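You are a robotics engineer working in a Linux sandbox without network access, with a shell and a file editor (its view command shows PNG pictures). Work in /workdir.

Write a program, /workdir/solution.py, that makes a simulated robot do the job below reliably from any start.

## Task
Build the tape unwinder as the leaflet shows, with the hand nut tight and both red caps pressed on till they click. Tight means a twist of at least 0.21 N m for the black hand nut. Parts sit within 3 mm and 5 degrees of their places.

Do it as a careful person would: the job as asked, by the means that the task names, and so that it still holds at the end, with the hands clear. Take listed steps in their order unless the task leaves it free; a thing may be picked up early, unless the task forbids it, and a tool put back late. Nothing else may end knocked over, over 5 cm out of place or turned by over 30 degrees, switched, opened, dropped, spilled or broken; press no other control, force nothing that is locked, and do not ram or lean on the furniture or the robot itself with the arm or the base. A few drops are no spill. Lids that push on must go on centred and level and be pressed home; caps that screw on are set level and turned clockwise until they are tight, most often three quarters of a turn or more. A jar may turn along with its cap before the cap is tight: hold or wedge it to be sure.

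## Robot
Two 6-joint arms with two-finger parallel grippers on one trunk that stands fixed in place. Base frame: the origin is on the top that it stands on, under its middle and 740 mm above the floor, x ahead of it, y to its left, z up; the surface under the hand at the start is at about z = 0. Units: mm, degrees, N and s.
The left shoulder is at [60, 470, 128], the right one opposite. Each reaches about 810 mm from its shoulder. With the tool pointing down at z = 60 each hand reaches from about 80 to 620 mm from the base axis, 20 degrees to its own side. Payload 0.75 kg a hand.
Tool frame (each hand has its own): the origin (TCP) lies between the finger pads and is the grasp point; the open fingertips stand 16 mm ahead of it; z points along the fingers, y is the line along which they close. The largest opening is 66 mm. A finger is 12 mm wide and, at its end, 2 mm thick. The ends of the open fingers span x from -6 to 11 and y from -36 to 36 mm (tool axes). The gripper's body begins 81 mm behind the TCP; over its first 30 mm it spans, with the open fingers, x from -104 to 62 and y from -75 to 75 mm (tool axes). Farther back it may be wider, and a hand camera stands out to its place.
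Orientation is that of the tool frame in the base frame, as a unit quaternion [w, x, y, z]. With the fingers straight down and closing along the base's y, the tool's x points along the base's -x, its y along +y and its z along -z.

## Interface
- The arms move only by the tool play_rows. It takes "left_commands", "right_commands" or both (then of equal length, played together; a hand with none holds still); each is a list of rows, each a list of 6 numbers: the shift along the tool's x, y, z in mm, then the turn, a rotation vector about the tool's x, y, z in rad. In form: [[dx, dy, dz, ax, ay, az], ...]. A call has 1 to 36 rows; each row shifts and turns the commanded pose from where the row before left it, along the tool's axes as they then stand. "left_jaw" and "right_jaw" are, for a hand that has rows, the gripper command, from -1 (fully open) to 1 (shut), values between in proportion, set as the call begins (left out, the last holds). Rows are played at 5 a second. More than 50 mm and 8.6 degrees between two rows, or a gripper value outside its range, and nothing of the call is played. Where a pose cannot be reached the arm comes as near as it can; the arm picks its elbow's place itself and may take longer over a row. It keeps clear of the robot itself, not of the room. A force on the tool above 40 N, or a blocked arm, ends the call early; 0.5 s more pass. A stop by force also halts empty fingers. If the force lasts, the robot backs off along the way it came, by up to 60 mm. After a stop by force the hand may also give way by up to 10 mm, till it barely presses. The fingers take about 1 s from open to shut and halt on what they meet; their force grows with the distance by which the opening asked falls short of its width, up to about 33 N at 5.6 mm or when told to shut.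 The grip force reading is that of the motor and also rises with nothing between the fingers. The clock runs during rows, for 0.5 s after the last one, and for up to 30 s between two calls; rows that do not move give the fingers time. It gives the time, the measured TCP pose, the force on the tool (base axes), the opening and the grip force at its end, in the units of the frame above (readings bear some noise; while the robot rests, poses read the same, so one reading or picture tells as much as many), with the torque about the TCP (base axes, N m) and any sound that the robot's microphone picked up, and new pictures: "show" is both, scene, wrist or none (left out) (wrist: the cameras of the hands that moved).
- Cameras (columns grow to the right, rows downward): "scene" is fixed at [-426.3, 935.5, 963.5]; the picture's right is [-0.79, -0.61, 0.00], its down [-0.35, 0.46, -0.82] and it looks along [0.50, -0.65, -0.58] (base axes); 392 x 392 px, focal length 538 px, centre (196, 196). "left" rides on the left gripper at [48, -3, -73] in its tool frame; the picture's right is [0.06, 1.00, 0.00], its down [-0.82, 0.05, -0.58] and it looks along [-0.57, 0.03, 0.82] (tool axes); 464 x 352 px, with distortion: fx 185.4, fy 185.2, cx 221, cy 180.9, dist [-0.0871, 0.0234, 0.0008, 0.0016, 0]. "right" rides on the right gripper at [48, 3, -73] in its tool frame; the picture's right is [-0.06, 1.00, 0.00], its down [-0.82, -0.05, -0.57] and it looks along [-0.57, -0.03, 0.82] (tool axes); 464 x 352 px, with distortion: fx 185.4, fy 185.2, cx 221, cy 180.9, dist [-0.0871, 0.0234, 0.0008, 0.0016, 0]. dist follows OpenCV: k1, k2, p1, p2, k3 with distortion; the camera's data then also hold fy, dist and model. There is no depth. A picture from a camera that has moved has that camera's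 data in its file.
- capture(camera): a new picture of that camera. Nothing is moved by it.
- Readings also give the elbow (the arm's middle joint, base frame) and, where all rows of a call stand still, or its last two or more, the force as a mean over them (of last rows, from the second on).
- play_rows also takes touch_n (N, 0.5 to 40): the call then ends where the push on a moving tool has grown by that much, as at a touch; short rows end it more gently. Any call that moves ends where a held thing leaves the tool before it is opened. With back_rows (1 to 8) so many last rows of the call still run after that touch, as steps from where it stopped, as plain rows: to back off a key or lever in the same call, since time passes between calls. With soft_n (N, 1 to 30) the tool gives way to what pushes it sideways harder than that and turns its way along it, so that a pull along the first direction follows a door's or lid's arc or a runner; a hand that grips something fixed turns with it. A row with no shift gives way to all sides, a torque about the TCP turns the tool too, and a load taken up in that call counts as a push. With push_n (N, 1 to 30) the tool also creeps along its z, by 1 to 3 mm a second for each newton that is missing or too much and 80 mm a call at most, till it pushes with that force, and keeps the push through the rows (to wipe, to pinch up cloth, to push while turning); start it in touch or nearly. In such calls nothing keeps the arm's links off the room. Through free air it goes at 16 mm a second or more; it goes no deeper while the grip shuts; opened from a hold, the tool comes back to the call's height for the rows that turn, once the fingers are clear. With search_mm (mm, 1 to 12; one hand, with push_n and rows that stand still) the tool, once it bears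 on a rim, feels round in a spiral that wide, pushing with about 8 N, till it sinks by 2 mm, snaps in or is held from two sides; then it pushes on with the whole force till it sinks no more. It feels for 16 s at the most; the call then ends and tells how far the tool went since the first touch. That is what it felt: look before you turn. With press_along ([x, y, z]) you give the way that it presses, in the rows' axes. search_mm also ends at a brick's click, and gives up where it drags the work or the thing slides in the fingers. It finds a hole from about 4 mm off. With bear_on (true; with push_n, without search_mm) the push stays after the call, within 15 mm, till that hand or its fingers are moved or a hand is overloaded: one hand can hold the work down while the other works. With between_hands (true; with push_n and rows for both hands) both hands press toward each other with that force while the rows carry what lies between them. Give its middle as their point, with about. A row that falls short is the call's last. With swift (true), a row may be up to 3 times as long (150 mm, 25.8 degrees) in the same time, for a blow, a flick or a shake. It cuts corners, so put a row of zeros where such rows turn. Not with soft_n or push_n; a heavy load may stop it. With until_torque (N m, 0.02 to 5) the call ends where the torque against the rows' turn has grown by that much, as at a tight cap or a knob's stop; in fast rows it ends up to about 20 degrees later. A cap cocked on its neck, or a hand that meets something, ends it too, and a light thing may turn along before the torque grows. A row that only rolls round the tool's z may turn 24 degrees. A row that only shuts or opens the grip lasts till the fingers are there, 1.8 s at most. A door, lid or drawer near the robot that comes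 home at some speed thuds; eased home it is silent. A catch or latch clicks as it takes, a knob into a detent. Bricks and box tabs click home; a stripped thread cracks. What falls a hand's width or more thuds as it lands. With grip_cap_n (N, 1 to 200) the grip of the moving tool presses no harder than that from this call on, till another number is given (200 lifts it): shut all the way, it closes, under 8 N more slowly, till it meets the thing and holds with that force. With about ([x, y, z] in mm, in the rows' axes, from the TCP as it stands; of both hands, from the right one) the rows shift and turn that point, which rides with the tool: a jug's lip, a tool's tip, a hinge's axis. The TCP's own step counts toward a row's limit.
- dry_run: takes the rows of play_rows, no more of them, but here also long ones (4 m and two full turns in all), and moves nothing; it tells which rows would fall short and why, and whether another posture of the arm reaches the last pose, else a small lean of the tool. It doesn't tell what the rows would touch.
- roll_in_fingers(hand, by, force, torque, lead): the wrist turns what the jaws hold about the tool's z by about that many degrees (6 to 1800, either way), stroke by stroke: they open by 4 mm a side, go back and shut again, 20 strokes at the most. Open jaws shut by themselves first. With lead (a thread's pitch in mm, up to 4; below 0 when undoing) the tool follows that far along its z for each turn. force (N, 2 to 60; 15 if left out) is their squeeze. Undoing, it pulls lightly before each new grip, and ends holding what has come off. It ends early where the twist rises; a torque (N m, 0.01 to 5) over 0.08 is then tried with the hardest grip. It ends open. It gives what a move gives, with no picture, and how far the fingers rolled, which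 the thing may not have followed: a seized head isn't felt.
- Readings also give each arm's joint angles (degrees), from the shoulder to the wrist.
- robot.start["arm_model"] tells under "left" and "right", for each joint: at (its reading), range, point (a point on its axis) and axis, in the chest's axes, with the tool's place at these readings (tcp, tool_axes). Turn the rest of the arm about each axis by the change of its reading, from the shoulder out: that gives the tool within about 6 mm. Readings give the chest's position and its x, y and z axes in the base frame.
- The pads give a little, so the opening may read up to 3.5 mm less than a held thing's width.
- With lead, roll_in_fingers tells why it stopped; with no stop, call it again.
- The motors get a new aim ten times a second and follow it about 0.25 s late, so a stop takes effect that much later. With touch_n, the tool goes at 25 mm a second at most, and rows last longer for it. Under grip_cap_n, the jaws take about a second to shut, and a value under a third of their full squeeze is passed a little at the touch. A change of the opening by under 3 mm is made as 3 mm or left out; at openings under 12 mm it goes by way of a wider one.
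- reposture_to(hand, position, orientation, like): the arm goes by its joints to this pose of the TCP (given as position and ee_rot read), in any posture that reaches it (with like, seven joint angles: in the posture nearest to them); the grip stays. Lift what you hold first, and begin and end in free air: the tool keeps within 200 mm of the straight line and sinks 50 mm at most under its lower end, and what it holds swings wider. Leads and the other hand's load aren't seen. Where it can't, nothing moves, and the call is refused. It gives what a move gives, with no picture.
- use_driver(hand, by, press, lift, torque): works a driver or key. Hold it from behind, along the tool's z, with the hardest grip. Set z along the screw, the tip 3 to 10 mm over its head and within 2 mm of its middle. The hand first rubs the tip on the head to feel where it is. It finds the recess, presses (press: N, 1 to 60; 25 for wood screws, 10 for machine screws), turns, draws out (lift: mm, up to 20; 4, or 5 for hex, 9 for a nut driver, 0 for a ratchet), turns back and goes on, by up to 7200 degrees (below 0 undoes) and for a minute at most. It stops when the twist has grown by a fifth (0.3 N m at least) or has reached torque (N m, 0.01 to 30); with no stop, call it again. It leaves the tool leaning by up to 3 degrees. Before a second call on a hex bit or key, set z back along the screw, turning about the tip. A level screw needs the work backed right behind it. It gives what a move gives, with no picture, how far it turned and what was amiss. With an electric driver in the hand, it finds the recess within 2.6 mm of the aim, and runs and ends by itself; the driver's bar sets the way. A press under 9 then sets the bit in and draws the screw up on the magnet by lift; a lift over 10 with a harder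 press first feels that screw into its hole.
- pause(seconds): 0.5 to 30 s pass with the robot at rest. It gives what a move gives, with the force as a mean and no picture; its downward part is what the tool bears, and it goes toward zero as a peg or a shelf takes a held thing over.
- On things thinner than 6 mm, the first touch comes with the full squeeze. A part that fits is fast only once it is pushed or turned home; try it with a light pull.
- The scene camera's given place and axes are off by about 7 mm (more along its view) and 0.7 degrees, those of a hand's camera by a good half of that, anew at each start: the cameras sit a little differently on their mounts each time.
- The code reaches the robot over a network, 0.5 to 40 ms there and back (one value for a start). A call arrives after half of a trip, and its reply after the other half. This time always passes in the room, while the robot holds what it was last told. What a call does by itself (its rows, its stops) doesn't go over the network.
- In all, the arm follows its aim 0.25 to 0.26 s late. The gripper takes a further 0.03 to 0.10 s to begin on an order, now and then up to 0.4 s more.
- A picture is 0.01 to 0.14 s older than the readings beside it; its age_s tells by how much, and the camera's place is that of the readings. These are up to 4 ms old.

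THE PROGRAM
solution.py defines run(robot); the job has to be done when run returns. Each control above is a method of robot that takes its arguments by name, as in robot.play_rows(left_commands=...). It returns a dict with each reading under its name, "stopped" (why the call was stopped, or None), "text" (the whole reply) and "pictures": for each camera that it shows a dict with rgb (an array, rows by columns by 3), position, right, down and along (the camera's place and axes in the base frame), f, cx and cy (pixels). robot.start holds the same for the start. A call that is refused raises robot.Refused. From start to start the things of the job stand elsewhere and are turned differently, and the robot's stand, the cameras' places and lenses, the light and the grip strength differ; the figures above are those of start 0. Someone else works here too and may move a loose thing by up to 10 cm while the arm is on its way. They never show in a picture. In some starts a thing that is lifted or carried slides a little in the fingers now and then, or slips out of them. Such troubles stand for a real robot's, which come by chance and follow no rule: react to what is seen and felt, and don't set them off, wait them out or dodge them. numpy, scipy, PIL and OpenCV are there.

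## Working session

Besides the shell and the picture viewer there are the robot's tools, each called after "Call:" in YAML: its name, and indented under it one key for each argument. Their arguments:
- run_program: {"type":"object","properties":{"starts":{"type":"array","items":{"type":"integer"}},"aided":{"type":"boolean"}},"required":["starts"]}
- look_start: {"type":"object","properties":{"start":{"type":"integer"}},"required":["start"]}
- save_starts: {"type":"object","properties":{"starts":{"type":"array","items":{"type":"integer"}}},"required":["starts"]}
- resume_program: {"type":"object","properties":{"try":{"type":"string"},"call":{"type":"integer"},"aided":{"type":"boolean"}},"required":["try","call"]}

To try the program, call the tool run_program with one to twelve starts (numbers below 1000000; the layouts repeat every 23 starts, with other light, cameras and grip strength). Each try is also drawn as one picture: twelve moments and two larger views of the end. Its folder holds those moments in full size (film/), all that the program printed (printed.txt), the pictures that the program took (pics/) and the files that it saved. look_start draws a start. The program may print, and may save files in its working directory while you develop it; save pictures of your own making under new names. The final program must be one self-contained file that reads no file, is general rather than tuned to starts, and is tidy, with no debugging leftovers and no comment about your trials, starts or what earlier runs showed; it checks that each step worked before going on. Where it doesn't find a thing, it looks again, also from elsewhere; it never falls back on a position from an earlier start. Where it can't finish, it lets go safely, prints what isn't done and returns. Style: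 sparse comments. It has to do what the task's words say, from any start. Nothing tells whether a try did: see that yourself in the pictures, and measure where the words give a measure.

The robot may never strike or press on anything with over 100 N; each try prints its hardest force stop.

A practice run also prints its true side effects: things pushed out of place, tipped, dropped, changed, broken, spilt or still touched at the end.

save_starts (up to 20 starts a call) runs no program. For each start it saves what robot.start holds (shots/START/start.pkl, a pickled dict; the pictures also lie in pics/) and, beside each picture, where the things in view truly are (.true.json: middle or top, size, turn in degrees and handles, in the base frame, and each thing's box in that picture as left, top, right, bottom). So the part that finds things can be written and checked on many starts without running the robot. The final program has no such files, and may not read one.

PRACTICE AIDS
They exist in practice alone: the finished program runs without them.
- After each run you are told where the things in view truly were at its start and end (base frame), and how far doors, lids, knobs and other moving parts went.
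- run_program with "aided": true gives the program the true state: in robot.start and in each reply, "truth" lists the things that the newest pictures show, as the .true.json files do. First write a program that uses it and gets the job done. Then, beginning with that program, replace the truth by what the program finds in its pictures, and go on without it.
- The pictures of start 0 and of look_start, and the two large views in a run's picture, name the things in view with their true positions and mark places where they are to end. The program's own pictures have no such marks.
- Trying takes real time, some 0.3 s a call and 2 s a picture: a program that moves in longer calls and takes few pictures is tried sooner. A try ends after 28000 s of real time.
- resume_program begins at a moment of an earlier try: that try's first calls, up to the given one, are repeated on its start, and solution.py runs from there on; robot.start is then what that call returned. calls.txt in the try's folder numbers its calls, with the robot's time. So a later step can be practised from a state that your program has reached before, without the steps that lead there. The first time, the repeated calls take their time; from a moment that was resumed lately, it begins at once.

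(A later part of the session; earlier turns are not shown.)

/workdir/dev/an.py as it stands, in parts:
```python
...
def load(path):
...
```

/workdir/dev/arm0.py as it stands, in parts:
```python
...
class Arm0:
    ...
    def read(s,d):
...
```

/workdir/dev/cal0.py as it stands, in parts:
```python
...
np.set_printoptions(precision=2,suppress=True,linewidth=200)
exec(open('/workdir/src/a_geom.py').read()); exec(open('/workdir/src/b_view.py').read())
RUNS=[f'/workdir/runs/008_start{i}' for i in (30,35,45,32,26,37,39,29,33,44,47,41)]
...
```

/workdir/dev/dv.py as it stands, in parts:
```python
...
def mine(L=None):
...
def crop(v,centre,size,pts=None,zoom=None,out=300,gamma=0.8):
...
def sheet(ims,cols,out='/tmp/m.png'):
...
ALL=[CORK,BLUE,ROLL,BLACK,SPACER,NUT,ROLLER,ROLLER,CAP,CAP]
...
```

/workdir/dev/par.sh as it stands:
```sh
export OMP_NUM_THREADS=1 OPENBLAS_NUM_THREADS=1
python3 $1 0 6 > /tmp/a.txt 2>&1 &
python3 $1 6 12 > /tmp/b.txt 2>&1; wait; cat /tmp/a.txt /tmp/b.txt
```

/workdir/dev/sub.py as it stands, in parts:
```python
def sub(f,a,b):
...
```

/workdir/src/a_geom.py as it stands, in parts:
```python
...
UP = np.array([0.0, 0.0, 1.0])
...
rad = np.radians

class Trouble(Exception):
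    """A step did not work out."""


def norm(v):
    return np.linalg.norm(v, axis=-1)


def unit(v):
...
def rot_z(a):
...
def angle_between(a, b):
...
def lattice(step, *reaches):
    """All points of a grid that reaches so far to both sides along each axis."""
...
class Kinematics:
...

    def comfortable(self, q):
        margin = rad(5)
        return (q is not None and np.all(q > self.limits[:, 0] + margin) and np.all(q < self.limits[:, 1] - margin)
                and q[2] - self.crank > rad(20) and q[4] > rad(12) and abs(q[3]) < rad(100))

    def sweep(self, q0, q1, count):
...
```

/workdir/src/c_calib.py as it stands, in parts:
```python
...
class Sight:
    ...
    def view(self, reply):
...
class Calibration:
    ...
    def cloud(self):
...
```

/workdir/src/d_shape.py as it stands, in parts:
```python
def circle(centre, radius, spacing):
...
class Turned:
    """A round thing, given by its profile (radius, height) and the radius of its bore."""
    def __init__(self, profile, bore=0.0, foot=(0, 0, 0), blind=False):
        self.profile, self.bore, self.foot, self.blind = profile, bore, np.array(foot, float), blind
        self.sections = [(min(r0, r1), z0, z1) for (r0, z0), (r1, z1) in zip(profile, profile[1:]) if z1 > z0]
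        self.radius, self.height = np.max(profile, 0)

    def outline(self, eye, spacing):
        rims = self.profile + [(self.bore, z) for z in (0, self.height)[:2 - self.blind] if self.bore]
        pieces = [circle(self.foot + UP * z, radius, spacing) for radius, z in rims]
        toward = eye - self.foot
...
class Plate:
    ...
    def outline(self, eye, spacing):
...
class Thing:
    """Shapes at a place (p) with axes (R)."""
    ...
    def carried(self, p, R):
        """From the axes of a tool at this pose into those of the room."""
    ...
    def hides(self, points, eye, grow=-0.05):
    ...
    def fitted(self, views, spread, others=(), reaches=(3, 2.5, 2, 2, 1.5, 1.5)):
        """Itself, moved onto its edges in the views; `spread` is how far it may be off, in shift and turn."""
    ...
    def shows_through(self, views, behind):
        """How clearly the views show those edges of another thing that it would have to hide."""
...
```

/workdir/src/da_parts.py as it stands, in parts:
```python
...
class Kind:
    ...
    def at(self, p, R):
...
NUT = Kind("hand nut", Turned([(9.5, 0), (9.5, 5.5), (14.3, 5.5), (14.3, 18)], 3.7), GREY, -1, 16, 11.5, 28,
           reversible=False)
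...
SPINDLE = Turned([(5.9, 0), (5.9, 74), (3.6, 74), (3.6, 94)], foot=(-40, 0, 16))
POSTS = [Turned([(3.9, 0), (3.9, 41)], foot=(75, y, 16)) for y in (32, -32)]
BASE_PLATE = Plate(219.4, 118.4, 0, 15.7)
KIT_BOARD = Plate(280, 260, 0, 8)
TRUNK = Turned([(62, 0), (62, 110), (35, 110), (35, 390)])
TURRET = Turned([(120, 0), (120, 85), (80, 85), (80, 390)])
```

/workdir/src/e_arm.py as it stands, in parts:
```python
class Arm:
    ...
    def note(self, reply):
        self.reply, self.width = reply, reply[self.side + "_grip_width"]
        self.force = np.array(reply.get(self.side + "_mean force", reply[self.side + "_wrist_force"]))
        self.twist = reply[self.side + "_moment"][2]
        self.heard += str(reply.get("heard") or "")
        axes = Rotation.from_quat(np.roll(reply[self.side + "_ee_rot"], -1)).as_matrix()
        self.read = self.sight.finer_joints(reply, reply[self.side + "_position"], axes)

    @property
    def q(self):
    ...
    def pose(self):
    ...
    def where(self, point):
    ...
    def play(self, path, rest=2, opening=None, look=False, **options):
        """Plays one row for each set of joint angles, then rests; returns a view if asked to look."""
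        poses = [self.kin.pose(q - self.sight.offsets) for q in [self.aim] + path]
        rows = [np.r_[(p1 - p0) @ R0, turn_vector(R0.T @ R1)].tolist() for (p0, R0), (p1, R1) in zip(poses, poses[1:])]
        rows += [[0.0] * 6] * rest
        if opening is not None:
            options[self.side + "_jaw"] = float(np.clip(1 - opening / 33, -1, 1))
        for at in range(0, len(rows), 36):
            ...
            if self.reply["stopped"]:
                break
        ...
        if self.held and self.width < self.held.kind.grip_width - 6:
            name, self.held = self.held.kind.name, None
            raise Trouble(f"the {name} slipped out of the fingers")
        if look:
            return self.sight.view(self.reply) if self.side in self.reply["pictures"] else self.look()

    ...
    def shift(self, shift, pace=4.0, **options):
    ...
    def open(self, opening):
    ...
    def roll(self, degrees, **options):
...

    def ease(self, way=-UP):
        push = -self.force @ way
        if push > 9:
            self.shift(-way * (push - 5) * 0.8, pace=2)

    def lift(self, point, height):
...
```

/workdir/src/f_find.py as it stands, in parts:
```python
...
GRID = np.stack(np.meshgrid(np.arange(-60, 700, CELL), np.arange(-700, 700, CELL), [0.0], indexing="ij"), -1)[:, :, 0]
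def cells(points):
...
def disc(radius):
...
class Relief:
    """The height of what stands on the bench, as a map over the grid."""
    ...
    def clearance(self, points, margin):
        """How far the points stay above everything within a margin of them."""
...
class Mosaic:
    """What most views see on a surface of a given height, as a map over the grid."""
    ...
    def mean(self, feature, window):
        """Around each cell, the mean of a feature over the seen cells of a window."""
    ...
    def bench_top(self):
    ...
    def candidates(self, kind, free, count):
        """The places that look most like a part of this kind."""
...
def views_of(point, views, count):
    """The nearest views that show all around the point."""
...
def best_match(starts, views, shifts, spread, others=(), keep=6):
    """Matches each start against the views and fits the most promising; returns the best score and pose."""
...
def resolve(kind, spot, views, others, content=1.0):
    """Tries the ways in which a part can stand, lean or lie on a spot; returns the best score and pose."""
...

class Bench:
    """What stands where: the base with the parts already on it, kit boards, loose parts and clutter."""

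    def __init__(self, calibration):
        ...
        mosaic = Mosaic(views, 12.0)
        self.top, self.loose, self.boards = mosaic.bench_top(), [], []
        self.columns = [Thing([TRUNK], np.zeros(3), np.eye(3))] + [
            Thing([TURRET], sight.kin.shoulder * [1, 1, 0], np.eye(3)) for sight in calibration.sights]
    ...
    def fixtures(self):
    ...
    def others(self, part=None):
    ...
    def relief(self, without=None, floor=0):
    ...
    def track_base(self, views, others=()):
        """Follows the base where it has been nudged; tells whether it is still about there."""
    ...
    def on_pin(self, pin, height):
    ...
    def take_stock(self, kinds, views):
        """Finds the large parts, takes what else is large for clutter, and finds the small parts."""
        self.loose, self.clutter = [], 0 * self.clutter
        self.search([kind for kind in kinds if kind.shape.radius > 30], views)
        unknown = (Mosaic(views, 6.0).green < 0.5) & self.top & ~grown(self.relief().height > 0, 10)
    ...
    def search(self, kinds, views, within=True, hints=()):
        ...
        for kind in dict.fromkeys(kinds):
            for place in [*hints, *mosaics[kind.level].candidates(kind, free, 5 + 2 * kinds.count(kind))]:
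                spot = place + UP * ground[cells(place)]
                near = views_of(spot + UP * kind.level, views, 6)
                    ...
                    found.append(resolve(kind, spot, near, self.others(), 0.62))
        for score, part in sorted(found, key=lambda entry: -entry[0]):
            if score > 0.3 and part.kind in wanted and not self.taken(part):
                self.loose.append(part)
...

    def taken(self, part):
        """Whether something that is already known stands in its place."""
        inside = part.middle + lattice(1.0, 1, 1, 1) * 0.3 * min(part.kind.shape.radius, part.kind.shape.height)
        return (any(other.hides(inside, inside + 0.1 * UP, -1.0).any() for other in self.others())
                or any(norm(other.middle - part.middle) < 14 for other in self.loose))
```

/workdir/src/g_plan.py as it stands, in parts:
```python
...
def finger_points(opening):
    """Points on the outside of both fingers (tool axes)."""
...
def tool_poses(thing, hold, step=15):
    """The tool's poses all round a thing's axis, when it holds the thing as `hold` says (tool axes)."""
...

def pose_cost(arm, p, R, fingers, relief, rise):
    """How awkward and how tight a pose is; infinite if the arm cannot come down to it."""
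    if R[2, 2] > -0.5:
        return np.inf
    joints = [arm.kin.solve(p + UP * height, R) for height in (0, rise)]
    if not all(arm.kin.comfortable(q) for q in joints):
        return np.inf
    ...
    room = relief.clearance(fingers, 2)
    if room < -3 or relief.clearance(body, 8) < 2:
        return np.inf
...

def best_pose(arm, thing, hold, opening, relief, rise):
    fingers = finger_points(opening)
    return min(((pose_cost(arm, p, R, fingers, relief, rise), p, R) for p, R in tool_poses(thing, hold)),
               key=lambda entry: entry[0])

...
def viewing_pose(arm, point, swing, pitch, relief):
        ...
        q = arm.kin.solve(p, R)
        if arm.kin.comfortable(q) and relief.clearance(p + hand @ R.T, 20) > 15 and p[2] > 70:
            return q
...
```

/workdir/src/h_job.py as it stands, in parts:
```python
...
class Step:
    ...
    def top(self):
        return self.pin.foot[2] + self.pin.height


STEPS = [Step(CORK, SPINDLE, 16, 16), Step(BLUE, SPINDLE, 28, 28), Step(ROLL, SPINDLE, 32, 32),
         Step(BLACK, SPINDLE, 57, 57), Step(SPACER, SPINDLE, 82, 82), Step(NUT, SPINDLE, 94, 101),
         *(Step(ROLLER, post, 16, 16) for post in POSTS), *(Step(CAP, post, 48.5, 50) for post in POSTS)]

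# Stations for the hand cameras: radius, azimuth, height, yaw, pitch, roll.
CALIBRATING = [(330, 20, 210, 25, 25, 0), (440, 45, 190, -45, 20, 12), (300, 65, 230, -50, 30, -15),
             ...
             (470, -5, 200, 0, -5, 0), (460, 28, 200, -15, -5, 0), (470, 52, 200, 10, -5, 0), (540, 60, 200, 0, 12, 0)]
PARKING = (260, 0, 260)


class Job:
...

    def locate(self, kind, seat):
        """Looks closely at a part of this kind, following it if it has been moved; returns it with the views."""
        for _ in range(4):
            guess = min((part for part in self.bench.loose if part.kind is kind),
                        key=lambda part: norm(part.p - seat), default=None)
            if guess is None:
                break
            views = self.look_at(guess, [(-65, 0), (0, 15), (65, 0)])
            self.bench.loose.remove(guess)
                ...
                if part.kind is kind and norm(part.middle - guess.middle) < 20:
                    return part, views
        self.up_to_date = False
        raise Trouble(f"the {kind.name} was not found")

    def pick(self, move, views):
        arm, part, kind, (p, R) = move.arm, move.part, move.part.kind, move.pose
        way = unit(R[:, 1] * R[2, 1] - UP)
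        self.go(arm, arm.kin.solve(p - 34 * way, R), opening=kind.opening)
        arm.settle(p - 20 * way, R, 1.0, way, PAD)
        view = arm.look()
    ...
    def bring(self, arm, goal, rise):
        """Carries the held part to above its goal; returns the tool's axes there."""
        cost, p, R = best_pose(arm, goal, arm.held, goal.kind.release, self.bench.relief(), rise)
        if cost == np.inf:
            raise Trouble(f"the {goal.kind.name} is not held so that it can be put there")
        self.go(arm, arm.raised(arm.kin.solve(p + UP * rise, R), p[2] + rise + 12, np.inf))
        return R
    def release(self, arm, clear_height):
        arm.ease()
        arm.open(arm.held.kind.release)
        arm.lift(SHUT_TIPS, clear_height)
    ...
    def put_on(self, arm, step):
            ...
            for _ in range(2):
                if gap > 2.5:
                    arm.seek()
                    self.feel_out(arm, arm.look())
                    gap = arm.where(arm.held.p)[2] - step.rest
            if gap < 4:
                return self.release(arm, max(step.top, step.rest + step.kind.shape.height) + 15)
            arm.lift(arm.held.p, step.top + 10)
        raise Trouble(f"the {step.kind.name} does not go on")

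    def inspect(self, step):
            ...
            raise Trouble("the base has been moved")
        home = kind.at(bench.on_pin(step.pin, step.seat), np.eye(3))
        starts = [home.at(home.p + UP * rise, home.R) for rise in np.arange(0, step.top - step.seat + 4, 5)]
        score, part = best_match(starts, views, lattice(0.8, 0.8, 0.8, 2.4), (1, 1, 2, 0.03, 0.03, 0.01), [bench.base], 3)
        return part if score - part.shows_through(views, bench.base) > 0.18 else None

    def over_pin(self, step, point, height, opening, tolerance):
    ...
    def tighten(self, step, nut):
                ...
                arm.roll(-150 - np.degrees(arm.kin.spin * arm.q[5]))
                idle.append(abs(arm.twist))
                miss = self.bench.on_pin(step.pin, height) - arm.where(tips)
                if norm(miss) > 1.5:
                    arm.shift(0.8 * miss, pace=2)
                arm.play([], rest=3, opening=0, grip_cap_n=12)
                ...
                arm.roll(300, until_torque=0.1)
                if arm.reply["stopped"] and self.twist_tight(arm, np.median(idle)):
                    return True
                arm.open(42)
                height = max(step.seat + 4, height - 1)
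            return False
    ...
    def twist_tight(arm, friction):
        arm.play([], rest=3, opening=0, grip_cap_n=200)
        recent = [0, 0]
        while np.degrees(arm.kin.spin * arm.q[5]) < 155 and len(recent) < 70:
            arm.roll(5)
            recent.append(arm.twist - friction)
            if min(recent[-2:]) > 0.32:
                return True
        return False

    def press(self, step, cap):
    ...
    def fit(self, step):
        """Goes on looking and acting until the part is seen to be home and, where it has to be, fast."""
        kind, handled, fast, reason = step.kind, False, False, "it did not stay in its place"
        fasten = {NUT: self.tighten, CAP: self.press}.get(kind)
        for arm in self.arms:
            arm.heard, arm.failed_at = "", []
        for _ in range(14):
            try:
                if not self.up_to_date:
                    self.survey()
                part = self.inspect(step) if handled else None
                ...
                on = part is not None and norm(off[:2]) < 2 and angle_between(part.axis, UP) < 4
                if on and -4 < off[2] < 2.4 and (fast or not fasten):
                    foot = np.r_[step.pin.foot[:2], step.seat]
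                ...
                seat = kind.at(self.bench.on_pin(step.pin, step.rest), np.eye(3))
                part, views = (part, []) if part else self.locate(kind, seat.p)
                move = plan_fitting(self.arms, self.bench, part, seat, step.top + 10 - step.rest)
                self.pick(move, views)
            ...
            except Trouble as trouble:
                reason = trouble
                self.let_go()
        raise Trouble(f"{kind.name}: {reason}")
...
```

View /tmp/m.png

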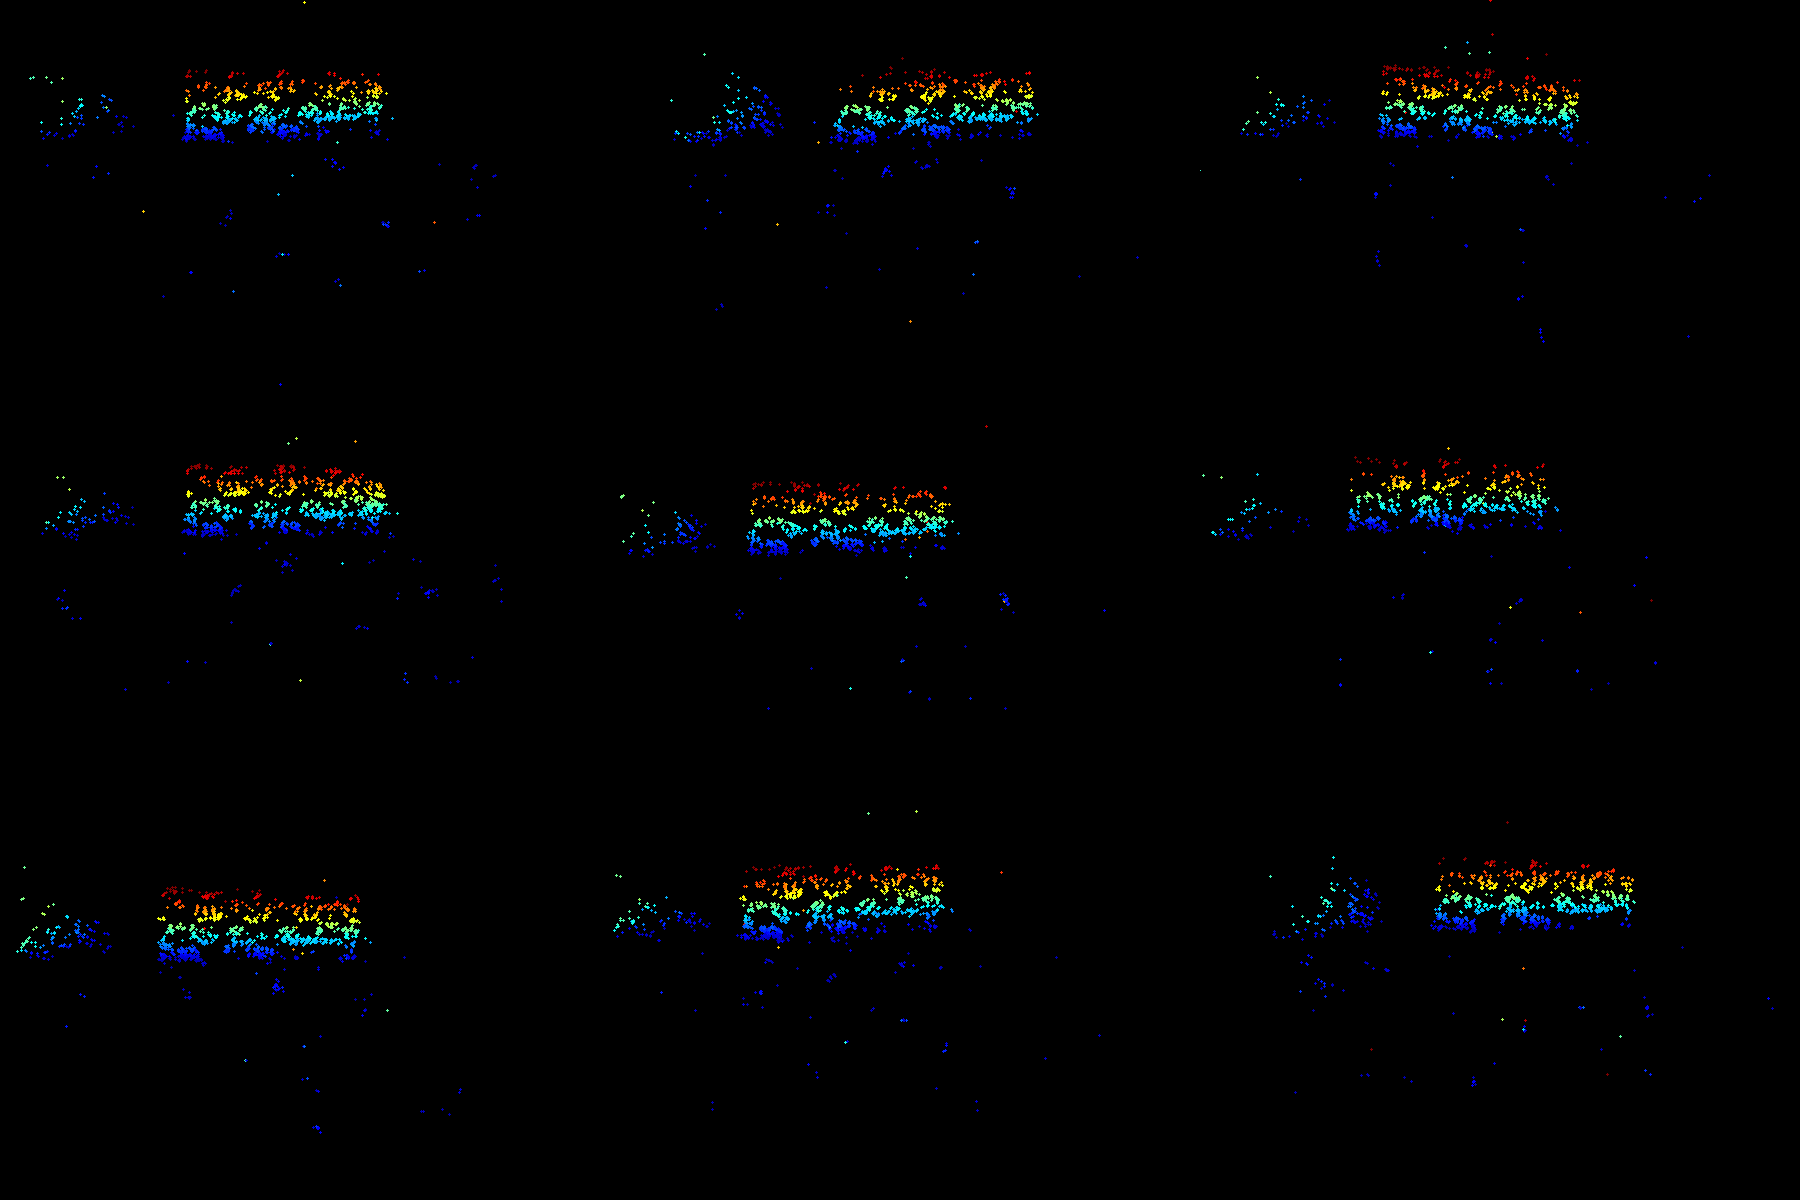

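```bash
cd /workdir && cat >> dev/dv.py <<'E'
def job_at(run,call):
    """job as saved at the last step beginning <= call, and the log"""
    run='/workdir/runs/'+run; L=load(run); f=[x for x in sorted(glob.glob(run+'/state*.pkl')) if int(x[-7:-4])<=call][-1]; st=pickle.load(open(f,'rb'))
    class R0: start=L[0][2]
    j=Job(R0)
    for a,(o,m,sm,pk) in zip(j.arms,st['arms']):
        a.sight.offsets,a.sight.mount,a.sight.stated_mount=o,m,sm; a.parked,a.kin.stand,a.kin.shoulder=pk; a.note(L[call][2]); a.aim=a.q
    b=j.bench=Bench.__new__(Bench); b.top,b.clutter,b.cloud=st['top'],st['clutter'],st['cloud']; b.mistaken=[]
    b.base=Thing([BASE_PLATE,SPINDLE,*POSTS],*st['base']); b.boards=[Thing([KIT_BOARD],*x) for x in st['boards']]
    b.columns=[Thing([TRUNK],np.zeros(3),np.eye(3))]+[Thing([TURRET],a.kin.shoulder*[1,1,0],np.eye(3)) for a in j.arms]
    b.loose=[next(k for k in ALL if k.name==n).at(p,R) for n,p,R in st['loose']]
    for s in STEPS[:len(STEPS)-st['left']]: b.base.shapes.append(Turned(s.kind.shape.profile,s.kind.shape.bore,np.r_[s.pin.foot[:2],s.seat],s.kind.shape.blind))
    j.steps=j.steps[len(STEPS)-st['left']:]
    return j,L
def views_in(j,L,a,b): return [arm.sight.view(L[i][2]) for i in range(a,b+1) for arm in j.arms if arm.side in L[i][2].get('pictures',{})]
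E
python3 - <<'E'
exec(open('/workdir/dev/dv.py').read())
j,L=job_at('018_start49',284); B=j.bench; B.loose=[p for p in B.loose if p.kind is not NUT]
ims=[]
for V in (views_in(j,L,283,284),views_in(j,L,285,305),views_in(j,L,283,284)+views_in(j,L,307,308)):
    spot=np.array([229,41,66.]); near=views_of(spot+UP*16,V,6); t0=time.time()
    s,p=resolve(NUT,spot,near,B.others(),0.62); print(len(V),len(near),s,p.middle,p.axis,time.time()-t0)
    ims+=[crop(v,p.middle,50,p.outline(v,B.others())[0]) for v in near[:2]]
    for a in range(0,360,45):
        sp=B.on_pin(SPINDLE,66)+rot_z(rad(a))[:,0]*38
        s,p=resolve(NUT,sp,views_of(sp+UP*16,V,6),B.others(),0.62); print('   ',a,round(s,2),p.middle,round(angle_between(p.axis,UP)),B.taken(p))
    ground=cv2.morphologyEx(Relief(B.fixtures()).height,cv2.MORPH_OPEN,disc(16)); M=Mosaic(V,ground+16)
    i,k=cells(spot); ims.append(cv2.resize(M.colour[i-50:i+50,k-50:k+50].astype(np.uint8),(300,300)))
sheet(ims,3)
E
```

```text
2 2 0.412159703036069 [230.23  39.29  72.78] [-0.02  0.01 -1.  ] 2.1212878227233887
    0 0.24 [296.78  45.75  79.92] 47 False
    45 0.22 [294.46  54.24  79.5 ] 47 False
    90 0.2 [269.07  78.85  76.41] 64 False
    135 0.23 [234.61  50.44  88.48] 48 False
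    180 0.42 [230.16  39.43  72.6 ] 177 False
    225 0.25 [247.13   4.01  89.04] 66 False
    270 0.23 [274.87  -0.6   75.69] 48 False
    315 0.25 [285.51   2.46  77.4 ] 50 False
20 6 0.4110902486372642 [229.22  40.91  74.57] [-0.04 -0.01 -1.  ] 4.859307050704956
    0 0.19 [311.04  33.38  76.45] 64 False
    45 0.17 [292.77  59.35  79.17] 44 False
    90 0.15 [273.34  83.92  76.19] 85 False
    135 0.32 [229.15  40.43  69.17] 3 True
    180 0.41 [229.25  40.9   74.54] 177 False
    225 0.14 [231.54  15.89  77.  ] 62 False
    270 0.12 [280.19 -13.8   80.5 ] 105 False
    315 0.18 [301.37   8.37  75.27] 59 False
4 4 0.42639352853876283 [230.17  39.21  72.83] [-0.02  0.02 -1.  ] 4.545776605606079
    0 0.29 [307.38  35.    87.52] 45 False
    45 0.23 [286.77  51.28  88.19] 46 False
    90 0.21 [271.87  77.71  76.66] 62 False
    135 0.2 [237.33  50.12  82.55] 62 False
    180 0.43 [230.11  39.16  72.36] 178 False
    225 0.22 [239.52  18.3   76.57] 48 False
    270 0.23 [274.89  -0.58  75.89] 48 False
    315 0.25 [288.48  13.07  81.63] 46 False
```

View /tmp/m.png

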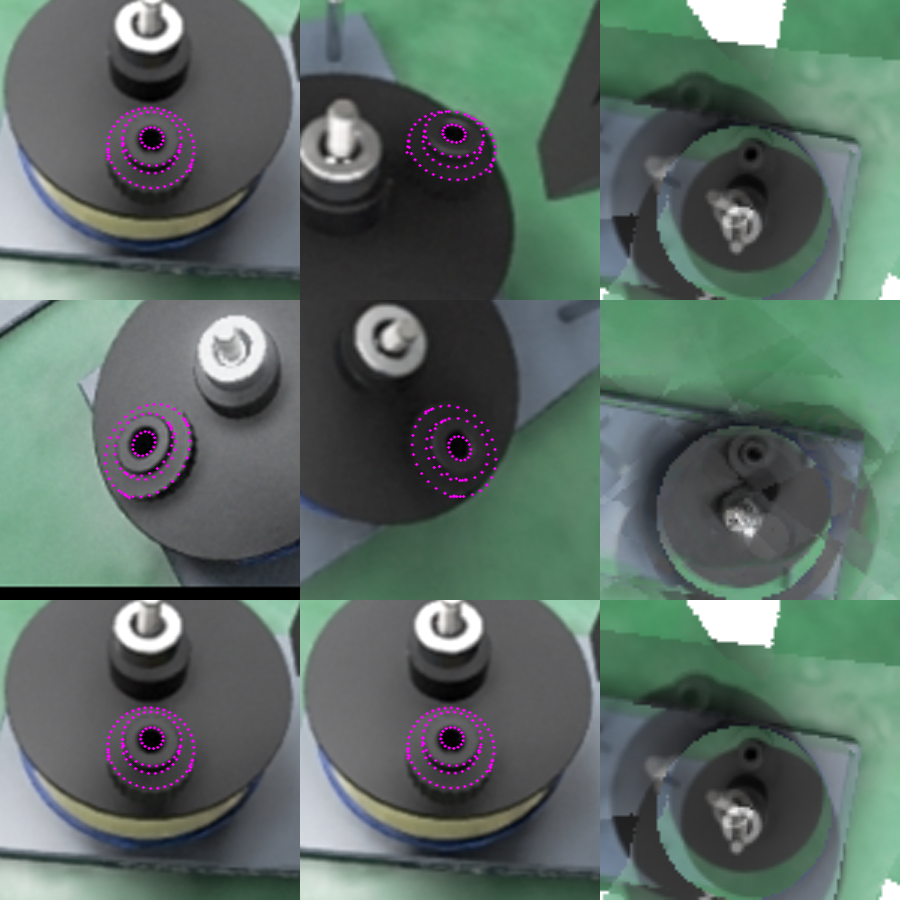

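```bash
cd /workdir && cat > dev/t_insp.py <<'E'
exec(open('/workdir/dev/dv.py').read())
import re
for run in mine(sorted(glob.glob('/workdir/runs/018_*'))):
    lines=open(run+'/log.txt').read().split('\n'); out=''
    for l in lines:
        m=re.match(r' *(\d+) +inspect \(array\(\[(.*?)\]\)',l)
        if not m: continue
        n=int(m.group(1)); j,L=job_at(run.split('/')[-1],n-1); step=j.steps[0]; B=j.bench; kind=step.kind
        if n>500 and '73' in run: break
        V=[v for v in views_in(j,L,n-2,n)][-2:]
        exp=kind.at(B.on_pin(step.pin,step.rest),np.eye(3))
        if not B.track_base(V,[exp]): continue
        b=B.base.fitted(V,(1,1,2,1e-4,1e-4,0.006),[exp],(2.5,2,2,1.5,1.5)); B.base=b
        home=kind.at(B.on_pin(step.pin,step.seat),np.eye(3))
        starts=[home.at(home.p+UP*rise,home.R) for rise in np.arange(0,step.top-step.seat+4,5)]
        s,part=best_match(starts,V,lattice(0.8,0.8,0.8,2.4),(1,1,2,0.03,0.03,0.01),[b],3)
        out+=f" | {kind.name.split()[-1][:4]} {float(m.group(2).split(',')[2]):.1f} b{b.p[2]:.1f} > {(part.p-home.p)[2]:.1f}"
    print(run[-2:],out,flush=True)
E
bash dev/par.sh dev/t_insp.py
```

```text
Traceback (most recent call last):
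  File "/workdir/dev/t_insp.py", line 8, in <module>
    n=int(m.group(1)); j,L=job_at(run.split('/')[-1],n-1); step=j.steps[0]; B=j.bench; kind=step.kind
                           ~~~~~~^^^^^^^^^^^^^^^^^^^^^^^^
  File "<string>", line 51, in job_at
IndexError: list index out of range
Traceback (most recent call last):
  File "/workdir/dev/t_insp.py", line 8, in <module>
    n=int(m.group(1)); j,L=job_at(run.split('/')[-1],n-1); step=j.steps[0]; B=j.bench; kind=step.kind
                           ~~~~~~^^^^^^^^^^^^^^^^^^^^^^^^
  File "<string>", line 51, in job_at
IndexError: list index out of range
```

```bash
cd /workdir && sed -i 's/n=int(m.group(1)); j,L=job_at/n=int(m.group(1))\n        if n<=int(sorted(glob.glob(run+"\/state*"))[0][-7:-4]): continue\n        j,L=job_at/' dev/t_insp.py && bash dev/par.sh dev/t_insp.py
```

```text
49  | flan -2.5 b-0.6 > -1.9 | roll -2.3 b-0.7 > -1.7 | flan -2.5 b-0.7 > -1.8 | coll -2.5 b-1.7 > -0.8
73  | flan -0.1 b-0.1 > -0.1 | roll -0.0 b-0.4 > 0.3 | flan -0.0 b-0.1 > 0.0 | coll -0.3 b-0.5 > 0.2 | nut 8.0 b-0.5 > 8.4 | nut -0.1 b-0.7 > 0.8
75  | flan -0.1 b0.3 > -0.4 | roll 0.6 b0.2 > 0.3 | flan -0.3 b0.3 > -0.6 | coll 0.3 b-0.2 > 0.5 | nut 8.0 b-0.4 > 8.3 | nut 0.6 b-0.4 > 0.7 | roll 1.4 b0.6 > 0.9 | roll 1.0 b0.7 > 0.1 | cap 2.5 b0.7 > 1.8 | cap 1.3 b0.8 > 0.6 | cap 1.7 b0.8 > 0.9 | cap 0.2 b0.6 > -0.2
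78  | flan -1.2 b-0.3 > -0.9 | roll -0.5 b-0.3 > -0.3 | flan -0.8 b-0.1 > -0.7 | coll -0.8 b-0.7 > -0.1 | nut 7.2 b-1.0 > 8.2 | nut -0.4 b-1.3 > 1.1 | roll 0.8 b-0.0 > 0.8 | roll 0.8 b-0.1 > 0.9 | cap 1.9 b-0.2 > 2.1 | cap 0.3 b-0.2 > 0.7 | cap 1.4 b-0.1 > 1.4 | cap -0.2 b-0.1 > -0.1
79  | flan -0.6 b0.2 > -0.8 | roll -0.3 b0.1 > -0.4 | flan -0.3 b0.3 > -0.6 | coll -0.1 b-0.3 > 0.2 | nut 7.7 b-0.4 > 8.2 | nut 0.1 b-0.4 > 0.7 | roll 1.4 b0.3 > 0.6 | roll 0.8 b0.2 > 0.5 | cap 1.8 b0.4 > 1.5 | cap 0.5 b0.3 > 0.1 | cap 1.6 b0.2 > 1.4 | cap 0.7 b0.3 > 0.3
81  | flan 0.2 b0.3 > -0.1 | roll 0.1 b0.3 > -0.2 | flan -0.1 b0.3 > -0.4 | coll 0.6 b0.1 > 0.7 | nut 8.7 b0.2 > 8.5 | nut 1.4 b-0.1 > 1.4 | roll 2.1 b0.5 > 1.7 | roll 1.4 b0.4 > 1.0 | cap 3.0 b0.5 > 2.5 | cap 1.9 b0.3 > 1.6 | cap 2.5 b0.9 > 1.7 | cap 1.4 b1.0 > 0.2
83  | flan -0.4 b0.4 > -0.8 | roll -0.4 b-0.1 > -0.2 | flan -0.5 b-0.1 > -0.5 | coll -0.4 b-0.2 > -0.2 | nut 7.6 b-0.7 > 8.2 | nut 0.4 b-0.7 > 1.1 | roll 2.3 b0.7 > 1.3 | roll 1.4 b0.7 > 0.5 | cap 3.1 b0.8 > 2.4 | cap 1.9 b0.8 > 1.1 | cap 2.6 b0.9 > 1.9 | cap 1.3 b0.8 > 0.5
84  | flan -0.2 b0.4 > -0.8 | roll -0.2 b0.3 > -0.5 | flan -0.5 b0.3 > -0.7 | coll -0.3 b-0.3 > -0.1 | nut 7.8 b-0.1 > 8.0 | nut -0.1 b-0.2 > 0.0 | roll 0.8 b-0.1 > 0.4 | roll 0.2 b0.0 > 0.3 | cap 1.6 b0.1 > 1.5 | cap 0.2 b0.2 > -0.1 | cap 1.5 b0.3 > 1.2 | cap 0.1 b0.2 > -0.1
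85  | flan -0.6 b-0.1 > -0.4 | roll -0.5 b-0.3 > -0.1 | flan -0.8 b-0.3 > -0.5 | coll -0.6 b-0.7 > 0.1 | nut 7.3 b-0.9 > 8.2 | nut 0.1 b-0.6 > 0.6 | roll 0.2 b-0.0 > 0.3 | roll -0.0 b-0.1 > 0.4 | cap 1.3 b-0.2 > 1.5 | cap 0.3 b0.1 > 0.3 | cap 0.8 b-0.2 > 1.0 | cap -0.2 b-0.0 > -0.2
87  | flan -1.7 b-0.6 > -1.1 | roll -1.3 b-0.8 > -0.5 | flan -1.5 b-0.9 > -0.6 | coll -1.6 b-1.2 > -0.4 | nut 6.6 b-1.4 > 8.0 | nut -0.8 b-1.4 > 0.4 | roll 1.5 b0.6 > 0.9 | roll 1.6 b0.9 > 0.8 | cap 2.5 b0.8 > 1.7 | cap 1.4 b0.9 > 0.6 | cap 1.9 b0.7 > 1.2 | cap 0.8 b0.7 > -0.0
89  | flan -0.5 b0.0 > -0.5 | roll -0.2 b-0.0 > -0.2 | flan -0.2 b-0.2 > 0.0 | coll -0.5 b-0.3 > -0.2 | nut 7.8 b-0.5 > 8.3 | nut 0.5 b-0.5 > 1.1 | roll 0.4 b-0.5 > 1.0 | roll -0.3 b-0.3 > -0.0 | cap 1.5 b-0.5 > 2.0 | cap 0.8 b-0.3 > 1.0 | cap 0.9 b-0.3 > 1.2 | cap -0.7 b-0.4 > -0.3
90  | flan -0.9 b-0.3 > -0.5 | roll -0.4 b-0.2 > -0.1 | flan -0.6 b-0.2 > -0.4 | coll -0.9 b-0.8 > -0.1 | nut 7.4 b-0.7 > 8.1 | nut -0.8 b-1.1 > 0.3 | roll 0.2 b-0.1 > 0.2 | roll 0.8 b-0.0 > 0.8 | cap 1.4 b0.0 > 1.3 | cap -0.2 b0.0 > -0.1 | cap 1.1 b0.0 > 1.1 | cap -0.1 b0.1 > -0.3
```

```bash
cd /workdir && cat dev/sub.py dev/build.sh && cp -r src /tmp/src_018 && python3 - <<'E'
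exec(open('dev/sub.py').read())
sub('a_geom.py','''class Trouble(Exception):
    """A step did not work out."""
''','''class Trouble(Exception):
    """A step did not work out; `dropped` is a part as it was when it left the fingers."""

    def __init__(self, reason, dropped=None):
        super().__init__(reason)
        self.dropped = dropped
''')
sub('a_geom.py','''    def comfortable(self, q):
        margin = rad(5)
        return (q is not None and np.all(q > self.limits[:, 0] + margin) and np.all(q < self.limits[:, 1] - margin)
                and q[2] - self.crank > rad(20) and q[4] > rad(12) and abs(q[3]) < rad(100))
''','''    def leeway(self, q):
        """By how many degrees the joints stay off their ends and off postures in which the arm steers badly."""
        if q is None:
            return -np.inf
        return np.degrees(min(*(q - self.limits[:, 0]), *(self.limits[:, 1] - q), (q[2] - self.crank - rad(15)) / 2,
                              q[4] - rad(8), rad(105) - abs(q[3])))
''')
# arm
sub('e_arm.py','''        self.twist = reply[self.side + "_moment"][2]
        self.heard += str(reply.get("heard") or "")
        axes = Rotation.from_quat(np.roll(reply[self.side + "_ee_rot"], -1)).as_matrix()
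''','''        self.heard += str(reply.get("heard") or "")
        axes = Rotation.from_quat(np.roll(reply[self.side + "_ee_rot"], -1)).as_matrix()
        self.twist = -axes[:, 2] @ reply[self.side + "_moment"]
''')
sub('e_arm.py','''            name, self.held = self.held.kind.name, None
            raise Trouble(f"the {name} slipped out of the fingers")
''','''            part, self.held = self.held.carried(*self.pose), None
            raise Trouble(f"the {part.kind.name} slipped out of the fingers", part)
''')
sub('e_arm.py','''    def ease(self, way=-UP):
        push = -self.force @ way
        if push > 9:
            self.shift(-way * (push - 5) * 0.8, pace=2)
''','''    def relax(self):
        """A stop at a touch takes the strain off the joints, so that the hand does not spring aside as it opens."""
        self.shift(-UP * 8, pace=1, rest=1, touch_n=1.5)
''')
# planning
sub('g_plan.py','''def pose_cost(arm, p, R, fingers, relief, rise):''','''def pose_cost(arm, p, R, fingers, relief, rise, leeway):''')
sub('g_plan.py','''    if not all(arm.kin.comfortable(q) for q in joints):''','''    if any(arm.kin.leeway(q) < leeway for q in joints):''')
sub('g_plan.py','''    if room < -3 or relief.clearance(body, 8) < 2:''','''    if room < leeway / 3 - 5 or relief.clearance(body, 8) < leeway - 4:''')
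sub('g_plan.py','''    if R[2, 2] > -0.5:''','''    if angle_between(R[:, 2], -UP) > 66 - leeway:''')
sub('g_plan.py','''def best_pose(arm, thing, hold, opening, relief, rise):
    fingers = finger_points(opening)
    return min(((pose_cost(arm, p, R, fingers, relief, rise), p, R) for p, R in tool_poses(thing, hold)),
''','''def best_pose(arm, thing, hold, opening, relief, rise, leeway=6):
    fingers = finger_points(opening)
    return min(((pose_cost(arm, p, R, fingers, relief, rise, leeway), p, R) for p, R in tool_poses(thing, hold)),
''')
sub('g_plan.py','''        if arm.kin.comfortable(q) and relief''','''        if arm.kin.leeway(q) > 4 and relief''')
# finding
sub('f_find.py','''class Bench:
''','''def leaflet_heights(cloud):
    """The largest sloping sheet among the matched points, as a map over the grid."""
    points = cloud[cloud[:, 2] > 20]
    if len(points) < 200:
        return 0 * GRID[..., 0]
    terms = np.c_[points[:, :2], np.ones(len(points))]
    trios = np.random.default_rng(0).integers(len(points), size=(200, 3))
    fitting = np.abs(terms @ (np.linalg.pinv(terms[trios]) @ points[trios, 2:]) - points[:, 2:])[..., 0] < 6
    on = fitting[fitting.sum(1).argmax()]
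    *slope, offset = np.linalg.lstsq(terms[on], points[on, 2], rcond=None)[0]
    uphill = np.r_[slope, 0]
    across = unit(np.cross(UP, uphill))
    low, high = np.percentile(points[on] @ across, (1, 99)) + [-22, 22]
    height = GRID @ uphill + offset
    under = (height > -4) & (GRID @ across > low) & (GRID @ across < high) & (norm(uphill) > 0.7)
    return under * np.minimum(height + 14, points[on, 2].max() + 30)


class Bench:
''')
sub('f_find.py','''        self.top, self.loose, self.boards = mosaic.bench_top(), [], []
''','''        self.top, self.loose, self.boards, self.doubts = mosaic.bench_top(), [], [], []
''')
sub('f_find.py','''        self.loose, self.clutter = [], 0 * self.clutter
''','''        self.loose, self.clutter = [], leaflet_heights(self.cloud).astype(np.float32)
''')
sub('f_find.py','''            for place in [*hints, *mosaics[kind.level].candidates(kind, free, 5 + 2 * kinds.count(kind))]:
''','''            places = [*hints, *mosaics[kind.level].candidates(kind, free, 5 + 2 * kinds.count(kind))]
            if kind is NUT:  # black does not stand out on the black flange
                places += [place for place in circle(self.on_pin(SPINDLE, 0), 38, 15)[0] if free[cells(place)]]
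            for place in places:
''')
sub('f_find.py','''        for score, part in sorted(found, key=lambda entry: -entry[0]):
''','''        for score, part in sorted(found, key=lambda entry: self.doubt(entry[1]) - entry[0]):
''')
sub('f_find.py','''    def taken(self, part):
        """Whether something that is already known stands in its place."""
        inside = part.middle + lattice(1.0, 1, 1, 1) * 0.3 * min(part.kind.shape.radius, part.kind.shape.height)
        return (any(other.hides(inside, inside + 0.1 * UP, -1.0).any() for other in self.others())
                or any(norm(other.middle - part.middle) < 14 for other in self.loose))''','''    def doubt(self, part):
        """Places where looking or gripping came to nothing count for less."""
        return 0.08 * sum(norm(place - part.middle) < 15 for place in self.doubts)

    def taken(self, part):
        """Whether something that is already known stands in its place."""
        wall = part.middle + circle(np.zeros(3), part.kind.shape.waist, 5)[0] @ part.R.T
        return (any(other.hides(wall, wall + 0.1 * UP, -1.5).mean() > 0.1 for other in self.others())
                or any(norm(other.middle - part.middle) < 14 for other in self.loose)
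                or self.clutter[cells(part.middle)] > 0)''')
sub('d_shape.py','''        self.radius, self.height = np.max(profile, 0)

    def outline(self, eye, spacing):
        rims''','''        self.radius, self.height = np.max(profile, 0)
        self.waist = next((radius + bore) / 2 for radius, _, top in self.sections if top > self.height / 2)

    def outline(self, eye, spacing):
        rims''')
# job
sub('h_job.py','''        return self.pin.foot[2] + self.pin.height

''','''        return self.pin.foot[2] + self.pin.height

    @property
    def slack(self):
        """Half the least height above its rest at which it can be caught on an edge."""
        return 2.5 if self.kind.shape.radius > 30 else 4

''')
sub('h_job.py','Step(NUT, SPINDLE, 94, 101)','Step(NUT, SPINDLE, 94, 101.5)')
sub('h_job.py','''    def locate(self, kind, seat):
        """Looks closely at a part of this kind, following it if it has been moved; returns it with the views."""
        for _ in range(4):
            guess = min((part for part in self.bench.loose if part.kind is kind),
                        key=lambda part: norm(part.p - seat), default=None)
            if guess is None:
                break
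''','''    def locate(self, kind, near):
        """Looks closely at a part of this kind, following it if it has been moved; returns it with the views."""
        for _ in range(4):
            guess = min((part for part in self.bench.loose if part.kind is kind),
                        key=lambda part: norm(part.p - near), default=None)
            if guess is None:
                break
''')
sub('h_job.py','''                    return part, views
        self.up_to_date = False
''','''                    return part, views
            self.bench.doubts.append(guess.middle)
        self.up_to_date = False
''')
sub('h_job.py','''        way = unit(R[:, 1] * R[2, 1] - UP)
''','''        way = unit(R[:, 1] * R[2, 1] - UP)
        self.bench.doubts.append(part.middle)
''')
sub('h_job.py','''        cost, p, R = best_pose(arm, goal, arm.held, goal.kind.release, self.bench.relief(), rise)
        if cost == np.inf:
            raise Trouble(f"the {goal.kind.name} is not held so that it can be put there")
''','''        for leeway in (5, 1):
            cost, p, R = best_pose(arm, goal, arm.held, goal.kind.release, self.bench.relief(), rise, leeway)
            if cost < np.inf:
                break
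        else:
            raise Trouble(f"the {goal.kind.name} is not held so that it can be put there")
        arm.failed_at.append((p, R))
''')
sub('h_job.py','''        arm.ease()
''','''        arm.relax()
''')
sub('h_job.py','''                if gap > 2.5:
''','''                if gap > step.slack:
''')
sub('h_job.py','''            if gap < 4:
                return self.release(arm, max(step.top, step.rest + step.kind.shape.height) + 15)
''','''            if gap < 4:
                return self.release(arm, max(step.top, step.rest + step.kind.shape.height) + 15)
            arm.relax()
''')
sub('h_job.py','''        home = kind.at(bench.on_pin(step.pin, step.seat), np.eye(3))
        starts = [home.at(home.p + UP * rise, home.R) for rise in np.arange(0, step.top - step.seat + 4, 5)]
        score, part = best_match(starts, views, lattice(0.8, 0.8, 0.8, 2.4), (1, 1, 2, 0.03, 0.03, 0.01), [bench.base], 3)
        return part if score - part.shows_through(views, bench.base) > 0.18 else None
''','''        base = bench.base.fitted(views, (0.1, 0.1, 2, 1e-4, 1e-4, 1e-4), [expected], (2.5, 2, 2, 1.5, 1.5))
        heights = np.arange(step.seat, step.top + 4, 5) + base.p[2]
        starts = [kind.at(bench.on_pin(step.pin, height), np.eye(3)) for height in heights]
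        score, part = best_match(starts, views, lattice(0.8, 0.8, 0.8, 2.4), (1, 1, 2, 0.03, 0.03, 0.01), [base], 3)
        return part.at(part.p - UP * base.p[2], part.R) if score - part.shows_through(views, base) > 0.18 else None
''')
sub('h_job.py','''                idle.append(abs(arm.twist))
                miss = self.bench.on_pin(step.pin, height) - arm.where(tips)
                if norm(miss) > 1.5:
''','''                idle.append(arm.twist)
                miss = self.bench.on_pin(step.pin, height) - arm.where(tips)
                if norm(miss) > 6:
                    raise Trouble("the hand has strayed from the hand nut")
                if norm(miss) > 1.5:
''')
sub('h_job.py','''                if arm.reply["stopped"] and self.twist_tight(arm, np.median(idle)):
                    return True
                arm.open(42)
''','''                if arm.reply["stopped"] and self.twist_tight(arm, np.clip(-np.mean(idle), 0.02, 0.05)):
                    return True
                arm.open(42)
''')
sub('h_job.py','''        arm.play([], rest=3, opening=0, grip_cap_n=200)
        recent = [0, 0]
        while np.degrees(arm.kin.spin * arm.q[5]) < 155 and len(recent) < 70:
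            arm.roll(5)
            recent.append(arm.twist - friction)
            if min(recent[-2:]) > 0.32:
                return True
        return False
''','''        """Aims well above the twist asked for; settles for a smaller margin as the fingers go on slipping."""
        arm.play([], rest=3, opening=0, grip_cap_n=200)
        start, twists = arm.pose[0], []
        while np.degrees(arm.kin.spin * arm.q[5]) < 155 and norm(arm.pose[0] - start) < 5 and len(twists) < 70:
            arm.roll(5)
            twists.append(arm.twist - friction)
            margin = max(0.025, 0.11 - 0.005 * np.sum(np.array(twists) > 0.15))
            if np.convolve(twists, np.ones(3) / 3).max() > TIGHT + margin:
                return True
        return False
''')
sub('h_job.py','''PARKING = (260, 0, 260)
''','''PARKING = (260, 0, 260)
TIGHT = 0.21
''')
sub('h_job.py','''        kind, handled, fast, reason = step.kind, False, False, "it did not stay in its place"
''','''        kind, handled, fast, reason, dropped = step.kind, False, False, "it did not stay in its place", None
''')
sub('h_job.py','''        for _ in range(14):
            try:
                if not self.up_to_date:
''','''        for attempt in range(16):
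            try:
                if not self.up_to_date or attempt % 7 == 6:
''')
sub('h_job.py','''                if on and -4 < off[2] < 2.4 and (fast or not fasten):''','''                if on and -4 < off[2] < 2.6 and (fast or not fasten):''')
sub('h_job.py','''                part, views = (part, []) if part else self.locate(kind, seat.p)
''','''                if dropped and not part:
                    below = np.r_[dropped.p[:2], self.bench.relief().height[cells(dropped.p)]]
                    self.bench.loose.append(kind.at(below, np.eye(3)))
                near, dropped = (dropped or seat).p, None
                part, views = (part, []) if part else self.locate(kind, near)
''')
sub('h_job.py','''                reason = trouble
''','''                reason, dropped = trouble, trouble.dropped or dropped
''')
E
cat dev/t_plan.py; grep -n "comfortable\|ease" src/*.py dev/*.py
```

```text
def sub(f,a,b):
    f='/workdir/src/'+f if '/' not in f else f
    s=open(f).read(); assert s.count(a)==1,(f,a,s.count(a)); open(f,'w').write(s.replace(a,b))
cd /workdir; if [ "$1" = final ]; then cat src/*.py > solution.py; else cat src/*.py dev/hooks.py "$@" > solution.py; fi; python3 -m py_compile solution.py && python3 -m pyflakes solution.py 2>/dev/null | head; wc -l solution.py
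exec(open('/workdir/dev/dv.py').read())
import json
STEPS_=[(CORK,SPINDLE,16),(BLUE,SPINDLE,28),(ROLL,SPINDLE,32),(BLACK,SPINDLE,57),(SPACER,SPINDLE,82),(NUT,SPINDLE,94),(ROLLER,POSTS[0],16),(ROLLER,POSTS[1],16),(CAP,POSTS[0],48.5),(CAP,POSTS[1],48.5)]
for run in mine():
    class R0: start=load(run)[0][2]
    arms=[Arm(R0,s) for s in ('left','right')]
    B=Bench.__new__(Bench); B.top,B.clutter,B.cloud,b,bo,lo=pickle.load(open(run+'/bench.pkl','rb'))
    B.base=Thing([BASE_PLATE,SPINDLE,*POSTS],*b); B.boards=[Thing([KIT_BOARD],*x) for x in bo]; B.loose=[next(k for k in ALL if k.name==n).at(p,R) for n,p,R in lo]
    B.columns=[Thing([TRUNK],np.zeros(3),np.eye(3))]+[Thing([TURRET],a.kin.shoulder*[1,1,0],np.eye(3)) for a in arms]
    out=[]; t0=time.time()
    for kind,pin,z in STEPS_:
        part=next(p for p in B.loose if p.kind is kind); seat=kind.at(B.base.p+B.base.R@np.r_[pin.foot[:2],z],np.eye(3)); o=kind.name.split()[kind.name[:3] in ('red','han','gui')]
        arm=min(arms,key=lambda a:norm(a.kin.shoulder-part.p)); rl=B.relief()
        if any(viewing_pose(arm,part.middle,s,p,rl) is None for s,p in ((-65,0),(65,0),(0,15))): o+=' NOVIEW'
        for k in range(3):
            try: m=plan_fitting(arms,B,part,seat,pin.height+16+10-z)
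            except Trouble as e: o+=' FAIL'; break
            o+=f" {m.arm.side[0]}{m.cost:.1f}"+(f"/p{angle_between(m.hold.axis,-UP):.0f}" if m.hold.axis[2]>-.99 else '')+(f"/t{angle_between(m.pose[1][:,2],-UP):.0f}" if m.pose[1][2,2]>-.99 else '')
            B.loose.remove(part)
            if m.goal is seat: break
            part=m.goal; B.loose.append(part); o+=f'>{tuple(map(int,part.p))}'
        B.base.shapes.append(Turned(kind.shape.profile,kind.shape.bore,np.r_[pin.foot[:2],z],kind.shape.blind)); out.append(o)
    print(run[-7:],f'{time.time()-t0:.0f}s',' | '.join(out))
src/da_parts.py:20:    def release(self):
src/g_plan.py:82:                total = cost + pick_cost + best_pose(arm, goal, hold, kind.release, relief, rise)[0]
src/h_job.py:154:            cost, p, R = best_pose(arm, goal, arm.held, goal.kind.release, self.bench.relief(), rise, leeway)
src/h_job.py:163:    def release(self, arm, clear_height):
src/h_job.py:165:        arm.open(arm.held.kind.release)
src/h_job.py:174:        self.release(arm, goal.middle[2] + 40)
src/h_job.py:203:                return self.release(arm, max(step.top, step.rest + step.kind.shape.height) + 15)
src/h_job.py:303:                self.release(arm, 150)
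```

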